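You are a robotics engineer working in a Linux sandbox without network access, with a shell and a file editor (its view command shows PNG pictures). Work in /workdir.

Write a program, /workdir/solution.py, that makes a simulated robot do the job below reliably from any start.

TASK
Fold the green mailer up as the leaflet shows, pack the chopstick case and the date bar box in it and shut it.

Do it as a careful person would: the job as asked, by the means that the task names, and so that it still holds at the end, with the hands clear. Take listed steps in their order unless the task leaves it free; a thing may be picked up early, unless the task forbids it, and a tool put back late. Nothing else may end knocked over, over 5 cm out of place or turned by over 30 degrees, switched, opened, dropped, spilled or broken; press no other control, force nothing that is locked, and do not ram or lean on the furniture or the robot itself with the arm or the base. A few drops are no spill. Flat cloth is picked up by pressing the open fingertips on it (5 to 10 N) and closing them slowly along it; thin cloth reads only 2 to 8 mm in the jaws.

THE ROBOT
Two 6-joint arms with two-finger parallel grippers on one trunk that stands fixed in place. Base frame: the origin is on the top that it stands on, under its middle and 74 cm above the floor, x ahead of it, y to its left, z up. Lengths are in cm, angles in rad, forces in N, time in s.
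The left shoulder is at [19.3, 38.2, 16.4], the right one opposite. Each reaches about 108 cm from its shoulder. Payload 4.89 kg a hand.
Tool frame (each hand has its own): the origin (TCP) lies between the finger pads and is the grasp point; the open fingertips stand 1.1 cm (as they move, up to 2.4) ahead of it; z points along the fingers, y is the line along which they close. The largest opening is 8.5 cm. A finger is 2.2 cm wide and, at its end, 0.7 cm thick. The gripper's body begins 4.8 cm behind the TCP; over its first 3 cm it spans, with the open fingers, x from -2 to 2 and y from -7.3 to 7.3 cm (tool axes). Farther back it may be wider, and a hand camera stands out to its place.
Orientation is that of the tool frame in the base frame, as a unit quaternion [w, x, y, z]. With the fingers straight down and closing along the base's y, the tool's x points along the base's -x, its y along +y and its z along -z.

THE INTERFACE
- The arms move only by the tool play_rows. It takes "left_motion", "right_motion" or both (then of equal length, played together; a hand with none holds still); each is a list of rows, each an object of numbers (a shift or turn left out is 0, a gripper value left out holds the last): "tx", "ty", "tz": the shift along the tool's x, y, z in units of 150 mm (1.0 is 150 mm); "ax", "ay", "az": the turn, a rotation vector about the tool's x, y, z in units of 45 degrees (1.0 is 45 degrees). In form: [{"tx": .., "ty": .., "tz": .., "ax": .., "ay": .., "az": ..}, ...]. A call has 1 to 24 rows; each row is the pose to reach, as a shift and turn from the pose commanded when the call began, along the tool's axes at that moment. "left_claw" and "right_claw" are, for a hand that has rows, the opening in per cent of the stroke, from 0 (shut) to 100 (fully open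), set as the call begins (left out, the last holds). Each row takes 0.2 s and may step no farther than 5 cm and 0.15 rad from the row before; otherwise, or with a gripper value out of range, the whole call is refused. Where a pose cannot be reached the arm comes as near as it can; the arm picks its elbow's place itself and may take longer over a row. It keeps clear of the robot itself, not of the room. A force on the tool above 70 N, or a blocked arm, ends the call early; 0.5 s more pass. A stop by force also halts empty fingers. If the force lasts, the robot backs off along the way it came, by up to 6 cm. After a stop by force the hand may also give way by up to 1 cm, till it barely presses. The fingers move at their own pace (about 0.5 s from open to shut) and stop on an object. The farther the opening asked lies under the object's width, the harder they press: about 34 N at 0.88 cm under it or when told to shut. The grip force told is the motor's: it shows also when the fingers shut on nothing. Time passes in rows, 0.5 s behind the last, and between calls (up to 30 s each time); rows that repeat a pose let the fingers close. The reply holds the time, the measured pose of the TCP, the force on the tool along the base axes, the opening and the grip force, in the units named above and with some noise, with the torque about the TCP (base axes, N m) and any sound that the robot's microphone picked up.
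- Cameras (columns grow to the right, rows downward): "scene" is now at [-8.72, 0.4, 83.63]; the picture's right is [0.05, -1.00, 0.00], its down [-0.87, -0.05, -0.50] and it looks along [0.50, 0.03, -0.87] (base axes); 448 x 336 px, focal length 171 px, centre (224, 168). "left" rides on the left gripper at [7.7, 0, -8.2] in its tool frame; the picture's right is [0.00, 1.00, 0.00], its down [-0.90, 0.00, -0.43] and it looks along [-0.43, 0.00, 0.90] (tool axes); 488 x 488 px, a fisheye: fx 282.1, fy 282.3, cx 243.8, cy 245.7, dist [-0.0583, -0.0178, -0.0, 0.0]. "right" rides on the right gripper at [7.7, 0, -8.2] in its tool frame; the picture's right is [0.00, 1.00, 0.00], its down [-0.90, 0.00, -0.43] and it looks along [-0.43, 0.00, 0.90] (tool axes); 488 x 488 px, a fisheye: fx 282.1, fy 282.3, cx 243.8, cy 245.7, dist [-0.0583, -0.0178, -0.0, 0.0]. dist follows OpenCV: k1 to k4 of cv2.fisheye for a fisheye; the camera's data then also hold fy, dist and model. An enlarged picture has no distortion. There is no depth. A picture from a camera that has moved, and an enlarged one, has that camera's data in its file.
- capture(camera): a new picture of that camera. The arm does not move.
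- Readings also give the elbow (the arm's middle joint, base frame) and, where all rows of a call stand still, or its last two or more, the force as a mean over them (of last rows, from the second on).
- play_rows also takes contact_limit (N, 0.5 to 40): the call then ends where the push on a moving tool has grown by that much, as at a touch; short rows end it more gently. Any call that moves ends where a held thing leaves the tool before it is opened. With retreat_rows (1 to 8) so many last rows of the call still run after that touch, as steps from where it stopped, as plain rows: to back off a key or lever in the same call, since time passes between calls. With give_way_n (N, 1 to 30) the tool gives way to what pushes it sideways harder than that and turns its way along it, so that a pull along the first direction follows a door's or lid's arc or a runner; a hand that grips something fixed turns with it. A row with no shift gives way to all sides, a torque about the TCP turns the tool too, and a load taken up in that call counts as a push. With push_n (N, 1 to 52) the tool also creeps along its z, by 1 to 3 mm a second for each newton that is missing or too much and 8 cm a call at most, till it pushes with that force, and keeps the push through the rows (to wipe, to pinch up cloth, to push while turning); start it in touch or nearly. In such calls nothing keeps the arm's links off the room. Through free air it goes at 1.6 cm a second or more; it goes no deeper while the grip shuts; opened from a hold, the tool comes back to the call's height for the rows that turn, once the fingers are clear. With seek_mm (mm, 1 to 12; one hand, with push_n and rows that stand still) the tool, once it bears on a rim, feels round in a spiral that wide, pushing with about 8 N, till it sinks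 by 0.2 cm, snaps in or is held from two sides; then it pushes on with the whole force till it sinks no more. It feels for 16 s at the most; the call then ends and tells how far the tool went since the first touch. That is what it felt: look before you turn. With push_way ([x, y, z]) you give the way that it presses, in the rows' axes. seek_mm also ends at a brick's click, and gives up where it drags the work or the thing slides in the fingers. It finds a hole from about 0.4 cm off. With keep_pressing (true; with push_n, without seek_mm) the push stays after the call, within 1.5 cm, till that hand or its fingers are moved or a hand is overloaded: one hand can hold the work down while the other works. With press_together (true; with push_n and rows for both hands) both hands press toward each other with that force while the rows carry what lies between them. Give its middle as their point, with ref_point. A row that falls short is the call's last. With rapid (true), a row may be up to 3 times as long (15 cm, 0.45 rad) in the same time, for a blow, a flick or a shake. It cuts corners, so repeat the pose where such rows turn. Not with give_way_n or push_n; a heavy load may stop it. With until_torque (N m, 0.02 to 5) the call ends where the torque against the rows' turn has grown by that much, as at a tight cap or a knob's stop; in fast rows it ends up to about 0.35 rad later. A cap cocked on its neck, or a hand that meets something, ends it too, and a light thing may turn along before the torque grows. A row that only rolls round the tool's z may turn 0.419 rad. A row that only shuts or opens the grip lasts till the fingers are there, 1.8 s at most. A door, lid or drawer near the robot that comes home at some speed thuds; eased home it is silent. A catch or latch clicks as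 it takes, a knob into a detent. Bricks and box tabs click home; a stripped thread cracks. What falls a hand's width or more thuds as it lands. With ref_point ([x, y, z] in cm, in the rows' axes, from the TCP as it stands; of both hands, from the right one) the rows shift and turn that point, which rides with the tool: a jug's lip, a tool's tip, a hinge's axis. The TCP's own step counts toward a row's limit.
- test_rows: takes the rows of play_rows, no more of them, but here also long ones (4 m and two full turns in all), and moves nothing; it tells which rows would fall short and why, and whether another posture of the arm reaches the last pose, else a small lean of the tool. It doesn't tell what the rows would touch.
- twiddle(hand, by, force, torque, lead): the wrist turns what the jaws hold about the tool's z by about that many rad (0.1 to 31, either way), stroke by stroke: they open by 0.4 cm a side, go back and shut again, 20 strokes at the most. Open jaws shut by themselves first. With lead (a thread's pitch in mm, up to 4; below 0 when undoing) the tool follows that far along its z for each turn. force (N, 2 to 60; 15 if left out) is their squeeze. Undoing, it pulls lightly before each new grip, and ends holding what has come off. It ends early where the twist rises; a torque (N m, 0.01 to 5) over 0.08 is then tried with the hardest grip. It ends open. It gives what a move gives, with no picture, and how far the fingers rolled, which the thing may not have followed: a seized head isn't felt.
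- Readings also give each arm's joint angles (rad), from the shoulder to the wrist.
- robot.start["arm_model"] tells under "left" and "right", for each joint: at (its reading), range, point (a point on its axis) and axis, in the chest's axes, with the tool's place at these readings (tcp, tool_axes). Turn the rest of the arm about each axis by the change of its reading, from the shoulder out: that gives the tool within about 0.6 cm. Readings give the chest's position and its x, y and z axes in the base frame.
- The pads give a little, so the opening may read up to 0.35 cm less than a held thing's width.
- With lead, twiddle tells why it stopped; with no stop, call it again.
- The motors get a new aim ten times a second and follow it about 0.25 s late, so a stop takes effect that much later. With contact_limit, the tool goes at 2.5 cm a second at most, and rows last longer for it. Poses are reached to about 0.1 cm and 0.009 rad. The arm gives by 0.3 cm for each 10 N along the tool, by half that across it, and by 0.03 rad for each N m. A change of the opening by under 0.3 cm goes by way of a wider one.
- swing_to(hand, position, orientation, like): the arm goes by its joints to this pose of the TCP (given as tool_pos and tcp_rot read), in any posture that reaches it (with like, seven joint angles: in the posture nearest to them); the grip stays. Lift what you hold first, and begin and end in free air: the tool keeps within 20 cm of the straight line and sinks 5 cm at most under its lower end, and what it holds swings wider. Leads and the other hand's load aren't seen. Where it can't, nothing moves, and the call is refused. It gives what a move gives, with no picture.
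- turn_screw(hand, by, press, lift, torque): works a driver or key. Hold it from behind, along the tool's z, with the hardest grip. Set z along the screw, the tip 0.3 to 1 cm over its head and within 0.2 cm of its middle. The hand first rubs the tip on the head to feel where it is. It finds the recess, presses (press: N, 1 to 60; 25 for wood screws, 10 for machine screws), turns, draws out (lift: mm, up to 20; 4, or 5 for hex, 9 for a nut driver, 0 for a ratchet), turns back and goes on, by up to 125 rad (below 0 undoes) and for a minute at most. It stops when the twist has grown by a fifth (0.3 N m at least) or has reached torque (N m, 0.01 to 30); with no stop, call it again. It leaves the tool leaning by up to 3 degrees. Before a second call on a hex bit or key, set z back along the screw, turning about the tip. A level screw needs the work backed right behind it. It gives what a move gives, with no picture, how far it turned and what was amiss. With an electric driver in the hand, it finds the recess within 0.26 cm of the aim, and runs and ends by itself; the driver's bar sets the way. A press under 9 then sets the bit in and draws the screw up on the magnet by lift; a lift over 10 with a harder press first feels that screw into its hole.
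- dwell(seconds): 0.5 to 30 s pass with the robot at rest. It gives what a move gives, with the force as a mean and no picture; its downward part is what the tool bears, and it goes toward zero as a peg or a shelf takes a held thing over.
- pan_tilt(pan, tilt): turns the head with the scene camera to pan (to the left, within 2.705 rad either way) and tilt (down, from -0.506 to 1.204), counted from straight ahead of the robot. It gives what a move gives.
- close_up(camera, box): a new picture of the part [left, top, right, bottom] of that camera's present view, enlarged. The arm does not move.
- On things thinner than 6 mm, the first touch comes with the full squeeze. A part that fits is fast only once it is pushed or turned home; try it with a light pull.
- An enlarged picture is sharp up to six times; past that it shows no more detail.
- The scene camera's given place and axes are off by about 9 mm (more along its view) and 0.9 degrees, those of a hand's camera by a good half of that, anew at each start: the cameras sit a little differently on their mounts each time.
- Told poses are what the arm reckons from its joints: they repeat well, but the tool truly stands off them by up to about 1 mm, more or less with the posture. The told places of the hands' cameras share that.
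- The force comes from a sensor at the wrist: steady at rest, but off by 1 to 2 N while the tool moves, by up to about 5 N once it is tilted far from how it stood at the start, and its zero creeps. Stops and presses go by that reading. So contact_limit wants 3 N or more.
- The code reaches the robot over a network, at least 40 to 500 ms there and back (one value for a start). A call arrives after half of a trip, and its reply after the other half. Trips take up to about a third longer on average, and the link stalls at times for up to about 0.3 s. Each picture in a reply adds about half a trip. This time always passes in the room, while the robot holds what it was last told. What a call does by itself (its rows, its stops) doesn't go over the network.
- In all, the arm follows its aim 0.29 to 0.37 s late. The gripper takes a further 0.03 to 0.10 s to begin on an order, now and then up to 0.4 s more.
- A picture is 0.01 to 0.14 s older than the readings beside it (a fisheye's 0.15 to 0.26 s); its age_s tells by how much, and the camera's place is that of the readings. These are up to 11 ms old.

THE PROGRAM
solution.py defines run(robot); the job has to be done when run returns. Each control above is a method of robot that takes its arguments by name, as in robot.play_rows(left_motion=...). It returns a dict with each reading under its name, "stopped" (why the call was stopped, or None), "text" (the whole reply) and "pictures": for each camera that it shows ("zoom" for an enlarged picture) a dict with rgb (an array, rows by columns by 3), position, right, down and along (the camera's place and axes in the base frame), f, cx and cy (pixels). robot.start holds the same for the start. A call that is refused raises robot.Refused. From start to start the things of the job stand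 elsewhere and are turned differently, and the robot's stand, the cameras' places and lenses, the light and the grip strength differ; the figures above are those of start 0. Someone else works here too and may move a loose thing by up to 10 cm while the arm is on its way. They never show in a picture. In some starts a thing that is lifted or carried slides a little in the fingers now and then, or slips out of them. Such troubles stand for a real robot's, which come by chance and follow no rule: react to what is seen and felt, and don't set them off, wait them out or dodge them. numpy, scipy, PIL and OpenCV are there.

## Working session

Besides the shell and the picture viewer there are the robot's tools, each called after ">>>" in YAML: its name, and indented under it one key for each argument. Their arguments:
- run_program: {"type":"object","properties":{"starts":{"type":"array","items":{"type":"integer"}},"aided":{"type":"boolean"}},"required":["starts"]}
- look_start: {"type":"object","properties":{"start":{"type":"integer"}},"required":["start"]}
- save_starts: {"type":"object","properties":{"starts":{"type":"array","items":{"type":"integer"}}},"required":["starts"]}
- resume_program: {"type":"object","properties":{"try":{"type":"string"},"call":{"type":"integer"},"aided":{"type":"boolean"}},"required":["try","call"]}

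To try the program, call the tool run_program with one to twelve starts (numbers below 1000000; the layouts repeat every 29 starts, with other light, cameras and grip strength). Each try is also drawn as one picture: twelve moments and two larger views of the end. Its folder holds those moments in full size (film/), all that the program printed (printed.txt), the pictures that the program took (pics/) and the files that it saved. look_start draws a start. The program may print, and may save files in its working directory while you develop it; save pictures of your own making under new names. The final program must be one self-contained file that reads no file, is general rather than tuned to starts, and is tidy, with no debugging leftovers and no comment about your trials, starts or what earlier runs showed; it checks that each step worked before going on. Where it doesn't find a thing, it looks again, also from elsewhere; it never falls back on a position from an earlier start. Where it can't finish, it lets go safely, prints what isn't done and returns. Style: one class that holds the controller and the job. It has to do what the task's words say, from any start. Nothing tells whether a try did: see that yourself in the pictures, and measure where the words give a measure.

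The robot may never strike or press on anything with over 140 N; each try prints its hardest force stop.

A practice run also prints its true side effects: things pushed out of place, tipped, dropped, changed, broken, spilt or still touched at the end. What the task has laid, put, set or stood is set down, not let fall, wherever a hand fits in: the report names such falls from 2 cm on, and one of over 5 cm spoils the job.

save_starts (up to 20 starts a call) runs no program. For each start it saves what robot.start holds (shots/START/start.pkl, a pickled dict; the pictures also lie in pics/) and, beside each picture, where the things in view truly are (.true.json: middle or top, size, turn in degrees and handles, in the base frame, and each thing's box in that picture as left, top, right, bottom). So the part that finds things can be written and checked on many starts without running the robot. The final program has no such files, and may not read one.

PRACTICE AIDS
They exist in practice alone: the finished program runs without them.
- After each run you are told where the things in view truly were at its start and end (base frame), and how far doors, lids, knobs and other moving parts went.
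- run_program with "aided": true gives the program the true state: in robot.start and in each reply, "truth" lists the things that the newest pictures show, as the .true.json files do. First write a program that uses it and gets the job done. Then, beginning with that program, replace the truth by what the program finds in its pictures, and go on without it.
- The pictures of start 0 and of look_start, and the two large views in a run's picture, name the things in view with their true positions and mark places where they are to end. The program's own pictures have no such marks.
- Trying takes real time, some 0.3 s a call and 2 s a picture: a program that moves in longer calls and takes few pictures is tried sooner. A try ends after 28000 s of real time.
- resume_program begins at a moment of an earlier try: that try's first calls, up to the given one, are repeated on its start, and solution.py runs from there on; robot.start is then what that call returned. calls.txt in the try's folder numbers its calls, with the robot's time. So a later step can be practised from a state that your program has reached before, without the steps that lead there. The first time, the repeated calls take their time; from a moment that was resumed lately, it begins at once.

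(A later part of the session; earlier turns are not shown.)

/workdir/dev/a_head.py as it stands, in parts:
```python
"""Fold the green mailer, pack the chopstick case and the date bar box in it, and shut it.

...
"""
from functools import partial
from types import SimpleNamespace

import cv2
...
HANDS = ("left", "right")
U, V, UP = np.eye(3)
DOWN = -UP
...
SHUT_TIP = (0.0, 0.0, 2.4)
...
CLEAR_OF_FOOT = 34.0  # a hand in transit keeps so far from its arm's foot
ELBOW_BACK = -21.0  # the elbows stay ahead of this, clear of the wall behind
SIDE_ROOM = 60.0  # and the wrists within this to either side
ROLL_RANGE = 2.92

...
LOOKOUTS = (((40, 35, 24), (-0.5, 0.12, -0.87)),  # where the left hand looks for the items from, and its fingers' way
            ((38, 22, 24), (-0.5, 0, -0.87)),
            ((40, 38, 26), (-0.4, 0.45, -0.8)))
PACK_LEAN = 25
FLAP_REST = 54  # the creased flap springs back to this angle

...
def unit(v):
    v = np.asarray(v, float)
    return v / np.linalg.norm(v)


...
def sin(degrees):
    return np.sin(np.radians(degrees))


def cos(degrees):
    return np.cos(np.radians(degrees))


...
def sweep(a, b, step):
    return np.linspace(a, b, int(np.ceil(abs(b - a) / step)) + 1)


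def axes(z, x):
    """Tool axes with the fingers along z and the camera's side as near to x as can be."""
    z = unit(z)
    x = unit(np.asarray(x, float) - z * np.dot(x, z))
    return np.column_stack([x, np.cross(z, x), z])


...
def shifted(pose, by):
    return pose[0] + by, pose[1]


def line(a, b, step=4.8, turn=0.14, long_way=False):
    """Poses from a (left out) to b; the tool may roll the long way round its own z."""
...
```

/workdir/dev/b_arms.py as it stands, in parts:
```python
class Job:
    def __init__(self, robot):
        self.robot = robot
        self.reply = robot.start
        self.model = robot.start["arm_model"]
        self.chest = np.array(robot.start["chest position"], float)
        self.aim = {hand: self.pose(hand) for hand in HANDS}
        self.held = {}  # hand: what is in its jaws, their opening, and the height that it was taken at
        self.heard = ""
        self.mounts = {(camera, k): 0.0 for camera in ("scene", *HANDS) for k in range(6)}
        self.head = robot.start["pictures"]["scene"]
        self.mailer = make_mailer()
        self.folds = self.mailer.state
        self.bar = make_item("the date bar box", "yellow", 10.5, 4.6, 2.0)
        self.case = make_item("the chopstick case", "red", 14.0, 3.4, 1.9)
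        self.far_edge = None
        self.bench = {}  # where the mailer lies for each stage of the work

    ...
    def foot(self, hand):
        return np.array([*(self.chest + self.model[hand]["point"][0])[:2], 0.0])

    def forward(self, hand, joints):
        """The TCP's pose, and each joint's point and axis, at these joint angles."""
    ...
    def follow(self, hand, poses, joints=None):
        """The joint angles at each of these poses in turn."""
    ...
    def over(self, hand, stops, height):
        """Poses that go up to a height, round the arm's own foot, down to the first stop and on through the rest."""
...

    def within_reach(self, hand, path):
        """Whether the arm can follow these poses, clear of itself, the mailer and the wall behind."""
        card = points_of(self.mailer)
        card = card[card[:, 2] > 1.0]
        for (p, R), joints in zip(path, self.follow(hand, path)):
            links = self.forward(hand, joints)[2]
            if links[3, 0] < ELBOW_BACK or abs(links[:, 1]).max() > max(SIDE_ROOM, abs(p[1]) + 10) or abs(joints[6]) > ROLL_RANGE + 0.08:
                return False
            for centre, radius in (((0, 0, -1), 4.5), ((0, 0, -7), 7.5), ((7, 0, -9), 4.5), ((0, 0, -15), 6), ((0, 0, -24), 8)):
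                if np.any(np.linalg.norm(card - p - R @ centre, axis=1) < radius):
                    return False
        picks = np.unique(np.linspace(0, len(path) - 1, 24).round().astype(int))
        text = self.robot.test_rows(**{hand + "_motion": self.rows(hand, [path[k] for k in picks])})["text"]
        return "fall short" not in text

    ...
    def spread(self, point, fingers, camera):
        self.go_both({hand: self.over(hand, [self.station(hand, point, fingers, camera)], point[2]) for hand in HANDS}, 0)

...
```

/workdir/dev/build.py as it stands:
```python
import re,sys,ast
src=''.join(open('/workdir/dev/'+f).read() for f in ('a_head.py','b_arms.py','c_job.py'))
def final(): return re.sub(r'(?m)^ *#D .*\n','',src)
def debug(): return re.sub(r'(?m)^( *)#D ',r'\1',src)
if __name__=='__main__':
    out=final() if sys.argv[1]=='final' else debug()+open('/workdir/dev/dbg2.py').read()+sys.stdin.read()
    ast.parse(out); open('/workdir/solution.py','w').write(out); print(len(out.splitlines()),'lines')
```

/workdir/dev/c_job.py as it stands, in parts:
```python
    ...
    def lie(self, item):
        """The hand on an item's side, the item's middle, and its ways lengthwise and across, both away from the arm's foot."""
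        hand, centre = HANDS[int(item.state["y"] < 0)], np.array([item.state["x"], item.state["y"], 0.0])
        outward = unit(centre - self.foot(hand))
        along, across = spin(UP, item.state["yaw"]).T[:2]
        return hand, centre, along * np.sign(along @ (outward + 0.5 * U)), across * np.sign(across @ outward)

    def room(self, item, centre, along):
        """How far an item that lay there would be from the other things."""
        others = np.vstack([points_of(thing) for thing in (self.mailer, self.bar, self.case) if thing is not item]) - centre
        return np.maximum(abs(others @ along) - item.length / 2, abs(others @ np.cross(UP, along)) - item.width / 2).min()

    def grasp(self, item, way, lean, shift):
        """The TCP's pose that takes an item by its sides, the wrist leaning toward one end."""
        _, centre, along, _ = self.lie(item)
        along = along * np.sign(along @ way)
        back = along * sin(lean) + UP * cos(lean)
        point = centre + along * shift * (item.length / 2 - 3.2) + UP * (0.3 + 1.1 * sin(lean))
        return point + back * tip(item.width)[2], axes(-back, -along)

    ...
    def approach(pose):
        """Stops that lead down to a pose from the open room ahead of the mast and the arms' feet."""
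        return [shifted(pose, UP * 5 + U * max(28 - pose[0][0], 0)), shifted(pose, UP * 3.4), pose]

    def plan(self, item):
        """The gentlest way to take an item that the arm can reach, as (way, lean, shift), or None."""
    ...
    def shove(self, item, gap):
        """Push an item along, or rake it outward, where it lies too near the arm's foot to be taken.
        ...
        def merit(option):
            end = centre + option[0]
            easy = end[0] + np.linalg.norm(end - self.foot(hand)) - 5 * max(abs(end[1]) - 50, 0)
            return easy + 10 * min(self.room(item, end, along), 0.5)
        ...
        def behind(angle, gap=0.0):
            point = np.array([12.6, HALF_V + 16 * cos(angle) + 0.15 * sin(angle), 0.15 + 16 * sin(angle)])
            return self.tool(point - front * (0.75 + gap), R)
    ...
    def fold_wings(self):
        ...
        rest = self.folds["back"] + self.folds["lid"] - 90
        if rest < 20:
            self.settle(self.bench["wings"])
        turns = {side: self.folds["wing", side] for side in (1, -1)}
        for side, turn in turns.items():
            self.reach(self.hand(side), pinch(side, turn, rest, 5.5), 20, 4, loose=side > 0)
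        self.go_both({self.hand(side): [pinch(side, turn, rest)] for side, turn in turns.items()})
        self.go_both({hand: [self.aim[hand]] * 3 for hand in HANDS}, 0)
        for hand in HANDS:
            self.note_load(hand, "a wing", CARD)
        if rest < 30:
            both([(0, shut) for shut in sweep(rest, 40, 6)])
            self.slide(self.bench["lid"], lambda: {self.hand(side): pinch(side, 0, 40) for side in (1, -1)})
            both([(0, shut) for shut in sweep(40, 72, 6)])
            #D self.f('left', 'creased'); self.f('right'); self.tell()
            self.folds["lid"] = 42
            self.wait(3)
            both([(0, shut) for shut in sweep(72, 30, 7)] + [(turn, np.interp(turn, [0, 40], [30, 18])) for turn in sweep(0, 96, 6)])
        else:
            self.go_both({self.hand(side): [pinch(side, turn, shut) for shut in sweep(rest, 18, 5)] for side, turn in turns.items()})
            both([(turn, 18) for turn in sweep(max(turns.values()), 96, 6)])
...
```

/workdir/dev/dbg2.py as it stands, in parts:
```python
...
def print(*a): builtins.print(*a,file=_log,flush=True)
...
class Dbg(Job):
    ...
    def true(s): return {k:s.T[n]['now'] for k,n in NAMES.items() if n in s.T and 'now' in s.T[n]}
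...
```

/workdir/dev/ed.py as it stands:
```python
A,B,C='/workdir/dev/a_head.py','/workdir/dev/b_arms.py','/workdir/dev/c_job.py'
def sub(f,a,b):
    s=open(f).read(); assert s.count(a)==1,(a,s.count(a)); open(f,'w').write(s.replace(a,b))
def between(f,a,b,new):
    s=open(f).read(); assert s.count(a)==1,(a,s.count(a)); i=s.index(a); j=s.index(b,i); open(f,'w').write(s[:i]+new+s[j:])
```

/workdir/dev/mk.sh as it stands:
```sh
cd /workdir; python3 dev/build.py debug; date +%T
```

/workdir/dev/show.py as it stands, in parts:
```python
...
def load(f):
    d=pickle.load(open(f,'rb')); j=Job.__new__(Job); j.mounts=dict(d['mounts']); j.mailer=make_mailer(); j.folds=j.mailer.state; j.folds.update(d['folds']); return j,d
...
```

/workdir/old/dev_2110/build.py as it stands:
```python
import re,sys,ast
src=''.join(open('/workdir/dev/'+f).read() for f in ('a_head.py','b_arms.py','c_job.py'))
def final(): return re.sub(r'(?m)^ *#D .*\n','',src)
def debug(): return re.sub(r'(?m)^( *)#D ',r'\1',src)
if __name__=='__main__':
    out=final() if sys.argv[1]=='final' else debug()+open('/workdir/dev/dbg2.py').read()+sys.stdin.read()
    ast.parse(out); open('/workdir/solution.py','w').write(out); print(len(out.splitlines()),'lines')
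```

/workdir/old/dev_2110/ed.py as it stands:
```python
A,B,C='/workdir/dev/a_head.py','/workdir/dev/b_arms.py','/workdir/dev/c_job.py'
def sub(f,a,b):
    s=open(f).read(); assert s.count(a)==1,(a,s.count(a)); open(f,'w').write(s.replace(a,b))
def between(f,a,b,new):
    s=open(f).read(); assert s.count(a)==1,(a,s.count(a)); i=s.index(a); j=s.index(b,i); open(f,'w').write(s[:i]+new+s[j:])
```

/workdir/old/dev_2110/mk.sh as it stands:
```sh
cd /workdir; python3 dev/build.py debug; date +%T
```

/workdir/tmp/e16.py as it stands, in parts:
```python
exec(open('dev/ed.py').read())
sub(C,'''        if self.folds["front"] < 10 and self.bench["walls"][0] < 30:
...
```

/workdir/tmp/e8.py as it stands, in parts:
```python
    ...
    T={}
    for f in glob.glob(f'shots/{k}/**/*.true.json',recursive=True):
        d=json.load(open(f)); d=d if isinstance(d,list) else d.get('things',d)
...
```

```bash
cd /workdir && cp dev/a_head.py tmp/a_055.py && cp dev/b_arms.py tmp/b_055.py && cp dev/c_job.py tmp/c_055.py && python3 - <<'E'
exec(open('dev/ed.py').read())
sub(A,'''ELBOW_BACK = -21.0  # the elbows stay ahead of this, clear of the wall behind
SIDE_ROOM = 60.0  # and the wrists within this to either side
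''','''ELBOW_BACK = -21.0  # a wall may stand behind or beside the table: the elbows stay ahead of this,
ELBOW_SIDE = 48.0  # and within this to either side,
WRIST_SIDE = 60.0  # and the wrists within this, unless the work itself lies farther out
''')
sub(B,'''            if links[3, 0] < ELBOW_BACK or abs(links[:, 1]).max() > max(SIDE_ROOM, abs(p[1]) + 10) or abs(joints[6]) > ROLL_RANGE + 0.08:
                return False
''','''            if links[3, 0] < ELBOW_BACK or abs(links[3, 1]) > max(ELBOW_SIDE, abs(p[1]) + 3):
                return False
            if abs(links[4:, 1]).max() > max(WRIST_SIDE, abs(p[1]) + 10) or abs(joints[6]) > ROLL_RANGE + 0.08:
                return False
            if any(abs(links - posture).max() < 4 for posture in self.blocked):
                return False
''')
sub(B,'clear of itself, the mailer and the wall behind."""','clear of itself, the mailer and the walls."""')
sub(B,'''        self.heard = ""
''','''        self.heard = ""
        self.blocked = []  # postures in which an arm has met something
''')
sub(B,'''            for hand in HANDS:
                if stopped or hand in short:
''','''            for hand in HANDS:
                if stopped and "(%s hand): the arm was blocked" % hand in stopped:
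                    self.blocked.append(self.forward(hand, self.reply[hand + "_joint angles"])[2])
                if stopped or hand in short:
''')
import glob,json,numpy as np
poses=[]
rng=np.random.default_rng(1)
for d in sorted(glob.glob('shots/*'),key=lambda d:int(d.split('/')[1])):
    T={}
    for f in glob.glob(d+'/**/*.true.json',recursive=True):
        j=json.load(open(f)); j=j if isinstance(j,list) else j.get('things',j)
        for t in j: T[t['name']]=t
    for n in ('chopstick case','date bar box'):
        if n in T: poses.append((int(d.split('/')[1])%29,n[0],*T[n]['centre'][:2],T[n]['yaw']))
print(len(poses))
near=[p for p in poses if np.hypot(p[2]-6,abs(p[3])-42)<27 and p[2]<19]
print(near)
open('tmp/poses.txt','w').write(repr(poses))
E
```

```text
58
[(1, 'd', 5.6, 18.8, 151.0), (2, 'd', 8.9, 26.8, 23.0), (3, 'd', 15.7, 28.4, -5.0), (5, 'd', 16.0, 25.9, 117.0), (6, 'd', 17.4, 27.6, -34.0), (7, 'd', 1.8, 28.1, 3.0), (9, 'c', 8.2, -22.8, -163.0), (10, 'c', 6.3, -20.8, -78.0), (12, 'c', 3.7, -27.5, 166.0), (13, 'd', 4.8, 26.1, 28.0), (16, 'c', 13.5, -28.6, -35.0), (17, 'c', 18.8, -42.3, 93.0), (17, 'd', 3.2, 21.0, -24.0), (18, 'd', 14.2, 24.2, 177.0), (19, 'd', 6.5, 26.5, -160.0), (20, 'c', 1.2, -23.1, -142.0), (21, 'c', 3.9, -20.8, -32.0), (22, 'd', 14.2, 26.4, 20.0), (24, 'c', 18.0, -32.3, -108.0), (27, 'd', 1.4, 19.9, 26.0)]
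```

```bash
cd /workdir && python3 - <<'E' > tmp/sweep.txt
import numpy as np
poses=eval(open('tmp/poses.txt').read())
near=[p for p in poses if np.hypot(p[2]-6,abs(p[3])-42)<27 and p[2]<19]
rng=np.random.default_rng(2); L=[]
for p in near:
    L.append((p[0],0,*p[1:])); k=0
    while k<4:
        a=rng.uniform(0,6.283); d=rng.uniform(4,10); x,y=p[2]+d*np.cos(a),p[3]+d*np.sin(a)
        half=7 if p[1]=='c' else 5.25
        pts=np.array([x,y])+np.linspace(-half,half,9)[:,None]*np.array([np.cos(np.radians(p[4])),np.sin(np.radians(p[4]))])
        if np.hypot(pts[:,0]-6,abs(pts[:,1])-42).min()<10 or abs(pts[:,1]).min()<12: continue
        L.append((p[0],1,p[1],round(float(x),1),round(float(y),1),p[4])); k+=1
print('POSES=',L)
print('''
def main(b,robot):
    global ELBOW_SIDE
    b.spread((42, 30, 26), DOWN, V)
    b.folds.update(x=60,y=0,yaw=90); b.bar.state.update(x=60,y=20); b.case.state.update(x=60,y=-20)
    b.spread(*LOOKOUTS[0],-U)
    grip=b.grip; cache={}; real=robot.test_rows
    class Rb:
        def __getattr__(s,k): return getattr(robot,k)
        def test_rows(s,**k):
            key=repr(k)
            if key not in cache: cache[key]=real(**k)
            return cache[key]
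    b.robot=Rb()
    class Done(Exception): pass
    todo=[]
    for kind,item in (('c',b.case),('d',b.bar)):
        for h in HANDS: grip(h,item.width+2.4)
        b.grip=lambda *a:None
        for lay,pert,k,x,y,yaw in POSES:
            if k!=kind: continue
            old=dict(item.state); item.state.update(x=x,y=y,yaw=yaw); res=[]
            for ELBOW_SIDE in (60,48):
                s=b.plan(item); res.append(s and s[1:])
            print('RES',lay,pert,k,x,y,yaw,res)
            if res[1] is None: todo.append((item,lay,pert,x,y,yaw))
            item.state.update(old)
    for h in HANDS: grip(h,0)
    def stop(*a): raise Done()
    b.go=stop
    for item,lay,pert,x,y,yaw in todo:
        old=dict(item.state); item.state.update(x=x,y=y,yaw=yaw); res=[]
        for ELBOW_SIDE in (60,48):
            try: b.shove(item,0.0)
            except Done: res.append(True)
            except Trouble: res.append(False)
        print('SHOVE',lay,pert,item.colour,x,y,yaw,res); item.state.update(old)
''')
E
bash dev/mk.sh < tmp/sweep.txt
```

```text
1505 lines
05:43:32
```

>>> run_program:
  starts: [2010]
  aided: true

```text
start 2010: the program ran to its end; ended at 94 s after 326 calls; force stops 0; side effects: none; picture: runs/062_start2010/film.png
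truly, at the start (base frame, cm): green mailer middle [24.8, 11.2, 0.2], turned 94.0 degrees; chopstick case middle [8.2, -22.8, 1.0], turned -163.0 degrees; green mailer inside top [24.5, 11.2, 0.3], turned 94.0 degrees; date bar box middle [26.0, 46.2, 1.0], turned 144.0 degrees; green mailer front wall middle [34.5, 11.9, 0.2], turned to 0.0 degrees (shut 90.0, open 0.0); green mailer left front ear middle [35.4, -0.9, 0.2], turned to -0.0 degrees (shut 90.0, open 0.0); green mailer left outer wall middle [25.9, -2.5, 0.2], turned to 0.0 degrees (shut 90.0, open 0.0); green mailer left wall top middle [26.2, -6.1, 0.2], turned to 0.0 degrees (shut 90.0, open 0.0); green mailer right front ear middle [33.5, 24.7, 0.2], turned to -0.0 degrees (shut 90.0, open 0.0); green mailer left inner wall middle [26.4, -9.8, 0.2], turned to 0.0 degrees (shut 90.0, open 0.0); green mailer left back ear middle [16.2, -2.4, 0.2], turned to 0.0 degrees (shut 90.0, open 0.0); green mailer back wall middle [15.1, 10.5, 0.2], turned to -0.0 degrees (shut 90.0, open 0.0); green mailer right outer wall middle [23.8, 24.9, 0.2], turned to 0.0 degrees (shut 90.0, open 0.0); green mailer right wall top middle [23.5, 28.5, 0.2], turned to 0.0 degrees (shut 90.0, open 0.0); green mailer right back ear middle [14.3, 23.3, 0.2], turned to 0.0 degrees (shut 90.0, open 0.0); green mailer right inner wall middle [23.3, 32.1, 0.2], turned to 0.0 degrees (shut 90.0, open 0.0)
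truly, at the end (base frame, cm): green mailer middle [24.8, 11.2, 0.2], turned 94.0 degrees; chopstick case middle [8.2, -22.8, 1.0], turned -163.0 degrees; green mailer inside top [24.5, 11.2, 0.3], turned 94.0 degrees; date bar box middle [26.0, 46.2, 1.0], turned 144.0 degrees; green mailer right front ear middle [33.5, 24.7, 0.2], turned to -0.0 degrees (shut 90.0, open 0.0); green mailer right inner wall middle [23.3, 32.1, 0.2], turned to 0.0 degrees (shut 90.0, open 0.0); green mailer right wall top middle [23.5, 28.5, 0.2], turned to 0.0 degrees (shut 90.0, open 0.0); green mailer right outer wall middle [23.8, 24.9, 0.2], turned to 0.0 degrees (shut 90.0, open 0.0); green mailer front wall middle [34.5, 11.9, 0.2], turned to 0.0 degrees (shut 90.0, open 0.0); green mailer right back ear middle [14.3, 23.3, 0.2], turned to 0.0 degrees (shut 90.0, open 0.0); green mailer left inner wall middle [26.4, -9.8, 0.2], turned to 0.0 degrees (shut 90.0, open 0.0); green mailer left wall top middle [26.2, -6.1, 0.2], turned to 0.0 degrees (shut 90.0, open 0.0); green mailer left front ear middle [35.4, -0.9, 0.2], turned to -0.0 degrees (shut 90.0, open 0.0); green mailer back wall middle [15.1, 10.5, 0.2], turned to -0.0 degrees (shut 90.0, open 0.0); green mailer left outer wall middle [25.9, -2.5, 0.2], turned to 0.0 degrees (shut 90.0, open 0.0); green mailer right lid wing middle [4.6, 21.4, 0.2], turned to 0.0 degrees (shut 90.0, open 0.0)
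truly, parts that move: green mailer front wall turns from 90 (shut) to 0 (open) degrees: 0 at the start, 0 to 0 on the way, 0 at the end; green mailer left front ear turns from 90 (shut) to 0 (open) degrees: -0 at the start, -0 to -0 on the way, -0 at the end; green mailer left outer wall turns from 90 (shut) to 0 (open) degrees: 0 at the start, 0 to 0 on the way, 0 at the end; green mailer left wall top turns from 90 (shut) to 0 (open) degrees: 0 at the start, 0 to 0 on the way, 0 at the end; green mailer right front ear turns from 90 (shut) to 0 (open) degrees: -0 at the start, -0 to -0 on the way, -0 at the end; green mailer left inner wall turns from 90 (shut) to 0 (open) degrees: 0 at the start, 0 to 0 on the way, 0 at the end; green mailer left back ear turns from 90 (shut) to 0 (open) degrees: 0 at the start, 0 to 0 on the way, 0 at the end; green mailer back wall turns from 90 (shut) to 0 (open) degrees: -0 at the start, -0 to -0 on the way, -0 at the end
```

```bash
cd /workdir; f=$(ls -d runs/*_start2010 | tail -1)/log.txt; grep RES $f | sed 's/.*\[/[/' | sort | uniq -c | sort -rn; grep RES $f | grep "None\]" | grep -v "\[None"; grep -B2 SHOVE $f | grep -v "^--" | cut -c1-100; tail -2 $f
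```

```text
     31 [None, None]
     25 [(25, 0), (25, 0)]
     10 [(40, 1), (40, 1)]
      7 [(50, 1), (50, 1)]
      6 [(25, 1), (25, 1)]
      6 [(25, 0), (40, 1)]
      5 [(25, 0), (25, 1)]
      5 [(12, 1), None]
      4 [(25, 1), (40, 1)]
      1 [(25, 0), None]
RES 10 1 c 1.1 -25.5 -78.0 [(25, 0), None]
RES 21 0 c 3.9 -20.8 -32.0 [(12, 1), None]
RES 21 1 c -3.5 -19.4 -32.0 [(12, 1), None]
RES 27 0 d 1.4 19.9 26.0 [(12, 1), None]
RES 27 1 d 5.4 19.0 26.0 [(12, 1), None]
RES 27 1 d 6.1 16.8 26.0 [(12, 1), None]
  plan yellow left [-0.9  -0.44] 12 1
RES 27 1 d 6.1 16.8 26.0 [(12, 1), None]
SHOVE 10 1 red 1.1 -25.5 -78.0 [False, False]
  shove red [13.58 -3.39] [ 8.73 -1.76]
SHOVE 12 0 red 3.7 -27.5 166.0 [True, False]
  shove red [13.58 -3.39] [ 8.73 -1.76]
  shove red [13.58 -3.39] [ 8.73 -1.76]
SHOVE 12 1 red 9.5 -27.0 166.0 [True, True]
  shove red [13.58 -3.39] [ 8.73 -1.76]
  shove red [13.58 -3.39] [ 8.73 -1.76]
SHOVE 12 1 red 7.0 -24.7 166.0 [True, True]
  shove red [13.58 -3.39] [ 8.73 -1.76]
  shove red [2.42 9.7 ] [-3.64  5.24]
SHOVE 12 1 red 10.3 -28.3 166.0 [True, True]
  shove red [11.47 -8.03] [ 7.52 -4.78]
  shove red [11.47 -8.03] [ 7.52 -4.78]
SHOVE 16 0 red 13.5 -28.6 -35.0 [True, True]
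  shove red [11.47 -8.03] [ 7.52 -4.78]
  shove red [11.47 -8.03] [ 7.52 -4.78]
SHOVE 16 1 red 5.8 -26.4 -35.0 [True, True]
  shove red [9.99 0.52] [3.94 5.01]
  shove red [9.99 0.52] [3.94 5.01]
SHOVE 17 0 red 18.8 -42.3 93.0 [True, True]
  shove red [9.99 0.52] [4.19 0.22]
  shove red [9.99 0.52] [4.19 0.22]
SHOVE 17 1 red 20.0 -46.5 93.0 [True, True]
  shove red [5.3  8.48] [2.23 3.56]
  shove red [5.3  8.48] [2.23 3.56]
SHOVE 21 0 red 3.9 -20.8 -32.0 [True, True]
  shove red [11.87 -7.42] [ 7.76 -4.38]
  shove red [11.87 -7.42] [ 7.76 -4.38]
SHOVE 21 1 red 2.4 -25.1 -32.0 [True, True]
  shove red [5.3  8.48] [2.23 3.56]
  shove red [11.87 -7.42] [ 7.76 -4.38]
SHOVE 21 1 red -3.5 -19.4 -32.0 [True, True]
SHOVE 21 1 red -1.8 -26.6 -32.0 [False, False]
  shove red [5.3  8.48] [2.23 3.56]
  shove red [5.3  8.48] [2.23 3.56]
SHOVE 21 1 red 8.1 -24.2 -32.0 [True, True]
  shove yellow [12.89  5.47] [6.74 2.43]
  shove yellow [12.89  5.47] [6.74 2.43]
SHOVE 2 0 yellow 8.9 26.8 23.0 [True, True]
  shove yellow [12.89  5.47] [6.74 2.43]
  shove yellow [12.89  5.47] [6.74 2.43]
SHOVE 2 1 yellow 4.4 24.9 23.0 [True, True]
SHOVE 2 1 yellow 4.9 30.0 23.0 [False, False]
  shove yellow [13.95 -1.22] [ 7.09 -1.02]
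SHOVE 3 1 yellow 7.7 29.9 -5.0 [True, False]
  shove yellow [13.98  0.73] [ 7.16 -0.03]
SHOVE 7 0 yellow 1.8 28.1 3.0 [True, False]
  shove yellow [ 0.52 -9.99] [-2.79 -4.95]
SHOVE 7 1 yellow -5.4 23.4 3.0 [True, False]
SHOVE 7 1 yellow -2.5 31.0 3.0 [False, False]
  shove yellow [13.98  0.73] [ 7.16 -0.03]
  shove yellow [13.98  0.73] [ 7.16 -0.03]
SHOVE 7 1 yellow -1.9 25.3 3.0 [True, True]
  shove yellow [12.36  6.57] [6.5 3. ]
  shove yellow [12.36  6.57] [6.5 3. ]
SHOVE 13 0 yellow 4.8 26.1 28.0 [True, True]
  shove yellow [12.36  6.57] [6.5 3. ]
SHOVE 13 1 yellow 0.8 25.5 28.0 [True, False]
SHOVE 13 1 yellow 7.9 30.3 28.0 [False, False]
SHOVE 13 1 yellow -0.6 28.2 28.0 [False, False]
  shove yellow [12.36  6.57] [6.5 3. ]
  shove yellow [12.36  6.57] [6.5 3. ]
SHOVE 13 1 yellow 0.5 22.4 28.0 [True, True]
  shove yellow [13.16  4.79] [6.86 2.07]
  shove yellow [13.16  4.79] [6.86 2.07]
SHOVE 19 0 yellow 6.5 26.5 -160.0 [True, True]
  shove yellow [13.16  4.79] [6.86 2.07]
  shove yellow [13.16  4.79] [6.86 2.07]
SHOVE 19 1 yellow 1.0 24.8 -160.0 [True, True]
  shove yellow [13.16  4.79] [6.86 2.07]
SHOVE 19 1 yellow 9.7 29.0 -160.0 [True, False]
SHOVE 19 1 yellow 8.0 31.8 -160.0 [False, False]
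  shove yellow [ 3.42 -9.4 ] [ 1.64 -4.51]
  shove yellow [ 3.42 -9.4 ] [ 1.64 -4.51]
SHOVE 22 1 yellow 5.3 22.3 20.0 [True, True]
  shove yellow [ 4.38 -8.99] [ 2.1  -4.31]
  shove yellow [ 4.38 -8.99] [ 4.85 -2.98]
SHOVE 27 0 yellow 1.4 19.9 26.0 [True, True]
  shove yellow [ 4.38 -8.99] [ 2.1  -4.31]
  shove yellow [ 4.38 -8.99] [-0.64 -5.65]
SHOVE 27 1 yellow 5.4 23.2 26.0 [True, True]
  shove yellow [ 4.38 -8.99] [ 2.1  -4.31]
  shove yellow [ 4.38 -8.99] [ 2.1  -4.31]
SHOVE 27 1 yellow 9.6 23.5 26.0 [True, True]
  shove yellow [ 4.38 -8.99] [ 2.1  -4.31]
  shove yellow [ 4.38 -8.99] [ 2.1  -4.31]
SHOVE 27 1 yellow 5.4 19.0 26.0 [True, True]
  shove yellow [ 4.38 -8.99] [ 2.1  -4.31]
  shove yellow [ 4.38 -8.99] [ 2.1  -4.31]
SHOVE 27 1 yellow 6.1 16.8 26.0 [True, True]
SHOVE 27 1 yellow 6.1 16.8 26.0 [True, True]
END t=69
```

```bash
cd /workdir && python3 - <<'E'
exec(open('dev/ed.py').read())
sub(A,'''ELBOW_SIDE = 48.0  # and within this to either side,
WRIST_SIDE = 60.0  # and the wrists within this, unless the work itself lies farther out
''','''ELBOW_SIDES = 48.0, 52.0, 60.0  # and within the first of these to either side that lets the work be done,
WRIST_SIDE = 60.0  # and the wrists within this, unless the work itself lies farther out
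''')
sub(A,'from functools import partial\n','from functools import partial\nfrom itertools import product\n')
sub(B,'def within_reach(self, hand, path):','def within_reach(self, hand, path, elbow_side):')
sub(B,'max(ELBOW_SIDE, abs(p[1]) + 3)','max(elbow_side, abs(p[1]) + 3)')
E
sed -n 76,120p dev/c_job.py
```

```text
    def plan(self, item):
        """The gentlest way to take an item that the arm can reach, as (way, lean, shift), or None."""
        hand, centre, along, _ = self.lie(item)
        self.grip(hand, item.width + 2.4)
        for lean, shift in ((PACK_LEAN, 0), (25, 1), (12, 1), (40, 1), (50, 1)):
            for way in (along, -along):
                pose = self.grasp(item, way, lean, shift)
                nearer = shifted(pose, 0.8 * unit(self.foot(hand) - centre))
                if way[0] * sin(lean) > -0.22 and self.within_reach(hand, self.over(hand, self.approach(pose), 14) + [nearer]):
                    #D print('  plan', item.colour, hand, way[:2], lean, shift)
                    return way, lean, shift
        return None

    def shove(self, item, gap):
        """Push an item along, or rake it outward, where it lies too near the arm's foot to be taken.

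        The fingers come down by this gap farther from it than they need to. False if they land on it.
        """
        hand, centre, along, across = self.lie(item)
        R = axes(DOWN - 0.84 * across - 0.36 * along * np.sign(along[0]), -across)
        options = [(across * 10, across * (item.width / 2 + 2.5) - along * end * (item.length / 2 - 2.2)) for end in (0, 1, -1)]
        options += [(along * d, along * np.sign(d) * (item.length / 2 + 1.9) + 0.4 * across) for d in (14, 11, 8, -8, -11, -14)]

        def merit(option):
            end = centre + option[0]
            easy = end[0] + np.linalg.norm(end - self.foot(hand)) - 5 * max(abs(end[1]) - 50, 0)
            return easy + 10 * min(self.room(item, end, along), 0.5)
        self.grip(hand, 0)
        for shift, behind in sorted(options, key=merit, reverse=True):
            way = unit(shift)
            start = centre - behind - gap * way + UP * 1.3 - R @ SHUT_TIP, R
            lead, push = self.over(hand, self.approach(start)[:2], 14), line(start, shifted(start, shift + (1 + gap) * way), 1.2)
            if shift[0] > -4 and self.within_reach(hand, lead + [start] + push):
                #D print('  shove', item.colour, shift[:2], behind[:2])
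                self.go(hand, lead)
                down = self.play({hand: [start]}, contact_limit=6)
                if down:
                    self.play({hand: push}, contact_limit=15)
                self.go(hand, self.approach(shifted(self.aim[hand], -0.8 * way))[::-1])
                return down
        raise Trouble(item.name + " is out of reach")

    def take(self, item, style):
        """Take an item after a last look from close by. False if it no longer lies where it was found."""
```

```bash
cd /workdir && python3 - <<'E'
exec(open('dev/ed.py').read())
between(C,'''        for lean, shift in ((PACK_LEAN, 0), (25, 1)''','''        return None

    def shove''','''        styles = (PACK_LEAN, 0), (25, 1), (12, 1), (40, 1), (50, 1)
        for elbow_side, (lean, shift), way in product(ELBOW_SIDES, styles, (along, -along)):
            pose = self.grasp(item, way, lean, shift)
            path = self.over(hand, self.approach(pose), 14) + [shifted(pose, 0.8 * unit(self.foot(hand) - centre))]
            if way[0] * sin(lean) > -0.22 and self.within_reach(hand, path, elbow_side):
                #D print('  plan', item.colour, hand, way[:2], lean, shift, elbow_side)
                return way, lean, shift
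''')
sub(C,'''        def merit(option):
            end = centre + option[0]
''','''        def merit(choice):
            (shift, _), elbow_side = choice
            end = centre + shift
''')
sub(C,'return easy + 10 * min(self.room(item, end, along), 0.5)','return easy + 10 * min(self.room(item, end, along), 0.5) - elbow_side')
sub(C,'for shift, behind in sorted(options, key=merit, reverse=True):','for (shift, behind), elbow_side in sorted(product(options, ELBOW_SIDES), key=merit, reverse=True):')
sub(C,'lead + [start] + push):','lead + [start] + push, elbow_side):')
sub(C,"print('  shove', item.colour, shift[:2], behind[:2])","print('  shove', item.colour, shift[:2], behind[:2], elbow_side)")
E
cat > tmp/sweep2.txt <<'E'
POSES=[('c',1.1,-25.5,-78),('c',-1.8,-26.6,-32),('d',4.9,30,23),('d',-2.5,31,3),('d',7.9,30.3,28),('d',-0.6,28.2,28),('d',8,31.8,20),('c',3.7,-27.5,166),('d',1.8,28.1,3),('c',3.7,-28.5,18),('d',7.7,29.9,-5),('d',0.8,25.5,28)]
def main(b,robot):
    b.spread((42, 30, 26), DOWN, V)
    b.folds.update(x=60,y=0,yaw=90); b.bar.state.update(x=60,y=20); b.case.state.update(x=60,y=-20)
    b.spread(*LOOKOUTS[0],-U)
    for k,x,y,yaw in POSES:
        item=b.case if k=='c' else b.bar; item.state.update(x=x,y=y,yaw=yaw)
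        hand,centre,along,across=b.lie(item); print('POSE',k,x,y,yaw,along[:2],across[:2])
        options = [('r%d'%end,across * 10, across * (item.width / 2 + 2.5) - along * end * (item.length / 2 - 2.2)) for end in (0, 1, -1)]
        options += [('p%d'%d,along * d, along * np.sign(d) * (item.length / 2 + 1.9) + 0.4 * across) for d in (14, 8, -8)]
        out=unit(centre-b.foot(hand))
        for name,w,cam in (('old',0.84*across+0.36*along*np.sign(along[0]),-across),('1.2/.6',1.2*across+0.6*along*np.sign(along[0]),-across),
                       ('.6/1.2',0.6*across+1.2*along*np.sign(along[0]),-across),('1/1.1',1*across+1.1*along*np.sign(along[0]),-across),
                       ('U1.5',1.5*U+0.4*out,-U),('U1.1o.9',1.1*U+0.9*out,-U)):
            R=axes(DOWN-w,cam); res=[]
            for tag,shift,behind in options:
                way=unit(shift); start=centre-behind+UP*1.3-R@SHUT_TIP,R
                if shift[0]<=-4: continue
                path=b.over(hand,b.approach(start)[:2],14)+[start]+line(start,shifted(start,shift+way),1.2)
                if b.within_reach(hand,path,60):
                    res.append('%s:%.0f'%(tag,max(abs(b.forward(hand,q)[2][3,1]) for q in b.follow(hand,path))))
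            print('   ',name,' '.join(res))
E
bash dev/mk.sh < tmp/sweep2.txt
```

```text
1490 lines
05:48:26
```

>>> run_program:
  starts: [2001]
  aided: true

```text
start 2001: the program ran to its end; ended at 61 s after 301 calls; force stops 0; side effects: none; picture: runs/063_start2001/film.png
truly, at the start (base frame, cm): green mailer middle [25.3, 2.1, 0.2], turned 79.0 degrees; chopstick case middle [20.5, -36.6, 1.0], turned 145.0 degrees; green mailer inside top [24.9, 2.2, 0.3], turned 79.0 degrees; date bar box middle [19.1, 33.5, 1.0], turned 45.0 degrees
truly, at the end (base frame, cm): green mailer middle [25.3, 2.1, 0.2], turned 79.0 degrees; chopstick case middle [20.5, -36.6, 1.0], turned 145.0 degrees; green mailer inside top [24.9, 2.2, 0.3], turned 79.0 degrees; date bar box middle [19.1, 33.5, 1.0], turned 45.0 degrees; green mailer right inner wall middle [29.2, 22.7, 0.2], turned to 0.0 degrees (shut 90.0, open 0.0); green mailer right wall top middle [28.6, 19.2, 0.2], turned to 0.0 degrees (shut 90.0, open 0.0); green mailer right front ear middle [37.2, 12.9, 0.2], turned to -0.0 degrees (shut 90.0, open 0.0); green mailer right outer wall middle [27.9, 15.5, 0.2], turned to 0.0 degrees (shut 90.0, open 0.0); green mailer left front ear middle [32.4, -12.4, 0.2], turned to -0.0 degrees (shut 90.0, open 0.0); green mailer left inner wall middle [21.4, -18.6, 0.2], turned to 0.0 degrees (shut 90.0, open 0.0); green mailer left wall top middle [22.1, -15.0, 0.2], turned to 0.0 degrees (shut 90.0, open 0.0); green mailer right back ear middle [18.3, 16.5, 0.2], turned to 0.0 degrees (shut 90.0, open 0.0); green mailer left outer wall middle [22.8, -11.4, 0.2], turned to 0.0 degrees (shut 90.0, open 0.0); green mailer front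 wall middle [34.9, 0.3, 0.2], turned to 0.0 degrees (shut 90.0, open 0.0); green mailer right lid wing middle [8.4, 17.2, 0.2], turned to 0.0 degrees (shut 90.0, open 0.0); green mailer left back ear middle [13.5, -8.8, 0.2], turned to 0.0 degrees (shut 90.0, open 0.0)
truly, parts that move: green mailer right inner wall turns from 90 (shut) to 0 (open) degrees: 0 at the start, 0 to 0 on the way, 0 at the end; green mailer right wall top turns from 90 (shut) to 0 (open) degrees: 0 at the start, 0 to 0 on the way, 0 at the end; green mailer right front ear turns from 90 (shut) to 0 (open) degrees: -0 at the start, -0 to -0 on the way, -0 at the end; green mailer left front ear turns from 90 (shut) to 0 (open) degrees: -0 at the start, -0 to -0 on the way, -0 at the end; green mailer right outer wall turns from 90 (shut) to 0 (open) degrees: 0 at the start, 0 to 0 on the way, 0 at the end; green mailer left inner wall turns from 90 (shut) to 0 (open) degrees: 0 at the start, 0 to 0 on the way, 0 at the end; green mailer left wall top turns from 90 (shut) to 0 (open) degrees: 0 at the start, 0 to 0 on the way, 0 at the end; green mailer left outer wall turns from 90 (shut) to 0 (open) degrees: 0 at the start, 0 to 0 on the way, 0 at the end
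```

```bash
cd /workdir; cat $(ls -d runs/*_start2001 | tail -1)/log.txt
```

```text
POSE c 1.1 -25.5 -78 [-0.21  0.98] [-0.98 -0.21]
    old 
    1.2/.6 
    .6/1.2 
    1/1.1 
    U1.5 p-8:42
    U1.1o.9 p-8:41
POSE c -1.8 -26.6 -32 [-0.85  0.53] [0.53 0.85]
    old 
    1.2/.6 
    .6/1.2 
    1/1.1 
    U1.5 
    U1.1o.9 p-8:44
POSE d 4.9 30 23 [-0.92 -0.39] [ 0.39 -0.92]
    old 
    1.2/.6 p-8:45
    .6/1.2 
    1/1.1 
    U1.5 
    U1.1o.9 p-8:45
POSE d -2.5 31 3 [-1.   -0.05] [ 0.05 -1.  ]
    old 
    1.2/.6 p-8:46
    .6/1.2 
    1/1.1 
    U1.5 
    U1.1o.9 
POSE d 7.9 30.3 28 [0.88 0.47] [ 0.47 -0.88]
    old 
    1.2/.6 p14:44 p8:44
    .6/1.2 
    1/1.1 
    U1.5 
    U1.1o.9 p14:42 p8:42
POSE d -0.6 28.2 28 [-0.88 -0.47] [ 0.47 -0.88]
    old 
    1.2/.6 
    .6/1.2 
    1/1.1 
    U1.5 
    U1.1o.9 p-8:46
POSE d 8 31.8 20 [0.94 0.34] [ 0.34 -0.94]
    old 
    1.2/.6 
    .6/1.2 
    1/1.1 
    U1.5 
    U1.1o.9 
POSE c 3.7 -27.5 166 [ 0.97 -0.24] [0.24 0.97]
    old p14:49 p8:49
    1.2/.6 r-1:46 p14:43 p8:43
    .6/1.2 
    1/1.1 p14:45
    U1.5 
    U1.1o.9 p14:44 p8:44
POSE d 1.8 28.1 3 [1.   0.05] [ 0.05 -1.  ]
    old p14:50 p8:50
    1.2/.6 p14:43 p8:43
    .6/1.2 
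    1/1.1 
    U1.5 
    U1.1o.9 
POSE c 3.7 -28.5 18 [0.95 0.31] [-0.31  0.95]
    old r1:50
    1.2/.6 r1:43
    .6/1.2 r1:42
    1/1.1 r1:41
    U1.5 r1:42
    U1.1o.9 r1:43
POSE d 7.7 29.9 -5 [ 1.   -0.09] [-0.09 -1.  ]
    old p14:52 p8:52
    1.2/.6 p14:44 p8:44
    .6/1.2 
    1/1.1 
    U1.5 
    U1.1o.9 
POSE d 0.8 25.5 28 [-0.88 -0.47] [ 0.47 -0.88]
    old p-8:49
    1.2/.6 p-8:43
    .6/1.2 
    1/1.1 
    U1.5 
    U1.1o.9 p-8:42
END t=7
```

```bash
cd /workdir && python3 - <<'E'
exec(open('dev/ed.py').read())
sub(C,'''        outward = unit(centre - self.foot(hand))
''','''        outward = unit(centre - self.foot(hand)) + 0.5 * U
''')
sub(C,'along * np.sign(along @ (outward + 0.5 * U))','along * np.sign(along @ outward)')
sub(C,'''        R = axes(DOWN - 0.84 * across - 0.36 * along * np.sign(along[0]), -across)
''','')
sub(C,'''            (shift, _), elbow_side = choice
''','''            (shift, _), slant, elbow_side = choice
''')
sub(C,'0.5) - elbow_side','0.5) - 14 * slant - elbow_side')
sub(C,'''        for (shift, behind), elbow_side in sorted(product(options, ELBOW_SIDES), key=merit, reverse=True):
            way = unit(shift)
''','''        for (shift, behind), slant, elbow_side in sorted(product(options, SLANTS, ELBOW_SIDES), key=merit, reverse=True):
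            way, R = unit(shift), axes(DOWN - slant * (across + 0.45 * along * np.sign(along[0])), -across)
''')
sub(C,"behind[:2], elbow_side)","behind[:2], slant, elbow_side)")
sub(A,'PACK_LEAN = 25\n','SLANTS = 0.84, 1.25  # how far the wrist may lean out for each cm of its height, to shove an item\nPACK_LEAN = 25\n')
s=open('tmp/sweep.txt').read()
s=s.replace('    global ELBOW_SIDE\n','').replace('for ELBOW_SIDE in (60,48):','for _ in (0,):').replace('res[1] is None','res[0] is None')
open('tmp/sweep.txt','w').write(s)
E
sed -i 's/- 14 \* slant/- 12 * slant/' dev/c_job.py; bash dev/mk.sh < tmp/sweep.txt
```

```text
1506 lines
05:52:55
```

>>> run_program:
  starts: [2001]
  aided: true

```text
start 2001: the program ran to its end; ended at 90 s after 269 calls; force stops 0; side effects: none; picture: runs/064_start2001/film.png
truly, at the start (base frame, cm): green mailer middle [25.3, 2.1, 0.2], turned 79.0 degrees; chopstick case middle [20.5, -36.6, 1.0], turned 145.0 degrees; green mailer inside top [24.9, 2.2, 0.3], turned 79.0 degrees; date bar box middle [19.1, 33.5, 1.0], turned 45.0 degrees
truly, at the end (base frame, cm): green mailer middle [25.3, 2.1, 0.2], turned 79.0 degrees; chopstick case middle [20.5, -36.6, 1.0], turned 145.0 degrees; green mailer inside top [24.9, 2.2, 0.3], turned 79.0 degrees; date bar box middle [19.1, 33.5, 1.0], turned 45.0 degrees; green mailer right inner wall middle [29.2, 22.7, 0.2], turned to 0.0 degrees (shut 90.0, open 0.0); green mailer right wall top middle [28.6, 19.2, 0.2], turned to 0.0 degrees (shut 90.0, open 0.0); green mailer right front ear middle [37.2, 12.9, 0.2], turned to -0.0 degrees (shut 90.0, open 0.0); green mailer right outer wall middle [27.9, 15.5, 0.2], turned to 0.0 degrees (shut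 90.0, open 0.0); green mailer left front ear middle [32.4, -12.4, 0.2], turned to -0.0 degrees (shut 90.0, open 0.0); green mailer left inner wall middle [21.4, -18.6, 0.2], turned to 0.0 degrees (shut 90.0, open 0.0); green mailer left wall top middle [22.1, -15.0, 0.2], turned to 0.0 degrees (shut 90.0, open 0.0); green mailer right back ear middle [18.3, 16.5, 0.2], turned to 0.0 degrees (shut 90.0, open 0.0); green mailer left outer wall middle [22.8, -11.4, 0.2], turned to 0.0 degrees (shut 90.0, open 0.0); green mailer front wall middle [34.9, 0.3, 0.2], turned to 0.0 degrees (shut 90.0, open 0.0); green mailer right lid wing middle [8.4, 17.2, 0.2], turned to 0.0 degrees (shut 90.0, open 0.0); green mailer left back ear middle [13.5, -8.8, 0.2], turned to 0.0 degrees (shut 90.0, open 0.0)
truly, parts that move: green mailer right inner wall turns from 90 (shut) to 0 (open) degrees: 0 at the start, 0 to 0 on the way, 0 at the end; green mailer right wall top turns from 90 (shut) to 0 (open) degrees: 0 at the start, 0 to 0 on the way, 0 at the end; green mailer right front ear turns from 90 (shut) to 0 (open) degrees: -0 at the start, -0 to -0 on the way, -0 at the end; green mailer left front ear turns from 90 (shut) to 0 (open) degrees: -0 at the start, -0 to -0 on the way, -0 at the end; green mailer right outer wall turns from 90 (shut) to 0 (open) degrees: 0 at the start, 0 to 0 on the way, 0 at the end; green mailer left inner wall turns from 90 (shut) to 0 (open) degrees: 0 at the start, 0 to 0 on the way, 0 at the end; green mailer left wall top turns from 90 (shut) to 0 (open) degrees: 0 at the start, 0 to 0 on the way, 0 at the end; green mailer left outer wall turns from 90 (shut) to 0 (open) degrees: 0 at the start, 0 to 0 on the way, 0 at the end
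```

```bash
cd /workdir; f=$(ls -d runs/*_start2001 | tail -1)/log.txt; grep "  plan" $f | awk '{print $(NF-2),$(NF-1),$NF}' | sort | uniq -c | sort -rn | tr '\n' ';'; echo; grep -B1 "^RES [0-9]* 0" $f | grep -v "^--" | grep -v "^RES [0-9]* 1" | sed 's/  plan [a-z]* [a-z]* \[.*\]/plan/' | tr '\n' ' ' | sed 's/\] /]\n/g'; echo; grep "  shove\|SHOVE" $f | tr '\n' ' ' | sed 's/\(True\|False\)\] /\1]\n/g' | cut -c1-110; tail -1 $f
```

```text
     25 25 0 48.0;     21 40 1 48.0;     11 25 1 48.0;      6 50 1 48.0;      5 12 1 60.0;      1 25 0 60.0;
plan 40 1 48.0 RES 9 0 c 8.2 -22.8 -163.0 [(40, 1)]
plan 25 1 48.0 RES 10 0 c 6.3 -20.8 -78.0 [(25, 1)]
RES 12 0 c 3.7 -27.5 166.0 [None]
RES 16 0 c 13.5 -28.6 -35.0 [None]
RES 17 0 c 18.8 -42.3 93.0 [None]
plan 40 1 48.0 RES 20 0 c 1.2 -23.1 -142.0 [(40, 1)]
plan 12 1 60.0 RES 21 0 c 3.9 -20.8 -32.0 [(12, 1)]
plan 25 1 48.0 RES 24 0 c 18.0 -32.3 -108.0 [(25, 1)]
plan 40 1 48.0 RES 1 0 d 5.6 18.8 151.0 [(40, 1)]
RES 2 0 d 8.9 26.8 23.0 [None]
plan 40 1 48.0 RES 3 0 d 15.7 28.4 -5.0 [(40, 1)]
plan 25 1 48.0 RES 5 0 d 16.0 25.9 117.0 [(25, 1)]
plan 25 0 48.0 RES 6 0 d 17.4 27.6 -34.0 [(25, 0)]
RES 7 0 d 1.8 28.1 3.0 [None]
RES 13 0 d 4.8 26.1 28.0 [None]
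plan 40 1 48.0 RES 17 0 d 3.2 21.0 -24.0 [(40, 1)]
plan 25 1 48.0 RES 18 0 d 14.2 24.2 177.0 [(25, 1)]
RES 19 0 d 6.5 26.5 -160.0 [None]
plan 50 1 48.0 RES 22 0 d 14.2 26.4 20.0 [(50, 1)]
plan 12 1 60.0 RES 27 0 d 1.4 19.9 26.0 [(12, 1)]

  shove red [13.58 -3.39] [ 8.73 -1.76] 0.84 52.0 SHOVE 12 0 red 3.7 -27.5 166.0 [True]
  shove red [13.58 -3.39] [ 8.73 -1.76] 0.84 48.0 SHOVE 12 1 red 9.5 -27.0 166.0 [True]
  shove red [13.58 -3.39] [ 8.73 -1.76] 0.84 48.0 SHOVE 12 1 red 7.0 -24.7 166.0 [True]
  shove red [13.58 -3.39] [ 8.73 -1.76] 0.84 52.0 SHOVE 12 1 red 10.3 -28.3 166.0 [True]
  shove red [11.47 -8.03] [ 7.52 -4.78] 0.84 48.0 SHOVE 16 0 red 13.5 -28.6 -35.0 [True]
  shove red [11.47 -8.03] [ 7.52 -4.78] 0.84 48.0 SHOVE 16 1 red 5.8 -26.4 -35.0 [True]
  shove red [ 0.42 -7.99] [ 0.87 -8.87] 0.84 48.0 SHOVE 17 0 red 18.8 -42.3 93.0 [True]
  shove red [9.99 0.52] [4.19 0.22] 0.84 48.0 SHOVE 17 1 red 20.0 -46.5 93.0 [True]
  shove red [11.87 -7.42] [ 7.76 -4.38] 0.84 48.0 SHOVE 21 1 red 2.4 -25.1 -32.0 [True]
SHOVE 21 1 red -1.8 -26.6 -32.0 [False]
  shove red [5.3  8.48] [2.23 3.56] 0.84 48.0 SHOVE 21 1 red 8.1 -24.2 -32.0 [True]
  shove yellow [12.89  5.47] [6.74 2.43] 0.84 48.0 SHOVE 2 0 yellow 8.9 26.8 23.0 [True]
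  shove yellow [12.89  5.47] [6.74 2.43] 0.84 48.0 SHOVE 2 1 yellow 4.4 24.9 23.0 [True]
  shove yellow [12.89  5.47] [6.74 2.43] 1.25 48.0 SHOVE 2 1 yellow 4.9 30.0 23.0 [True]
  shove yellow [13.95 -1.22] [ 7.09 -1.02] 0.84 52.0 SHOVE 3 1 yellow 7.7 29.9 -5.0 [True]
  shove yellow [13.98  0.73] [ 7.16 -0.03] 0.84 52.0 SHOVE 7 0 yellow 1.8 28.1 3.0 [True]
  shove yellow [ 0.52 -9.99] [-2.79 -4.95] 0.84 52.0 SHOVE 7 1 yellow -5.4 23.4 3.0 [True]
  shove yellow [13.98  0.73] [ 7.16 -0.03] 1.25 48.0 SHOVE 7 1 yellow -2.5 31.0 3.0 [True]
  shove yellow [13.98  0.73] [ 7.16 -0.03] 0.84 48.0 SHOVE 7 1 yellow -1.9 25.3 3.0 [True]
  shove yellow [12.36  6.57] [6.5 3. ] 0.84 48.0 SHOVE 13 0 yellow 4.8 26.1 28.0 [True]
  shove yellow [12.36  6.57] [6.5 3. ] 0.84 52.0 SHOVE 13 1 yellow 0.8 25.5 28.0 [True]
  shove yellow [12.36  6.57] [6.5 3. ] 1.25 48.0 SHOVE 13 1 yellow 7.9 30.3 28.0 [True]
SHOVE 13 1 yellow -0.6 28.2 28.0 [False]
  shove yellow [ 4.69 -8.83] [ 2.25 -4.24] 1.25 48.0 SHOVE 13 1 yellow 0.5 22.4 28.0 [True]
  shove yellow [13.16  4.79] [6.86 2.07] 0.84 48.0 SHOVE 19 0 yellow 6.5 26.5 -160.0 [True]
  shove yellow [13.16  4.79] [6.86 2.07] 0.84 48.0 SHOVE 19 1 yellow 1.0 24.8 -160.0 [True]
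  shove yellow [13.16  4.79] [6.86 2.07] 0.84 52.0 SHOVE 19 1 yellow 9.7 29.0 -160.0 [True]
  shove yellow [13.16  4.79] [6.86 2.07] 1.25 48.0 SHOVE 19 1 yellow 8.0 31.8 -160.0 [True]
  shove yellow [ 3.42 -9.4 ] [ 1.64 -4.51] 0.84 48.0 SHOVE 22 1 yellow 5.3 22.3 20.0 [True]
  shove yellow [ 4.38 -8.99] [-0.64 -5.65] 0.84 48.0 SHOVE 27 1 yellow 5.4 23.2 26.0 [True]
  shove yellow [ 4.38 -8.99] [ 2.1  -4.31] 0.84 48.0 SHOVE 27 1 yellow 9.6 23.5 26.0 [True]
END t=70
```

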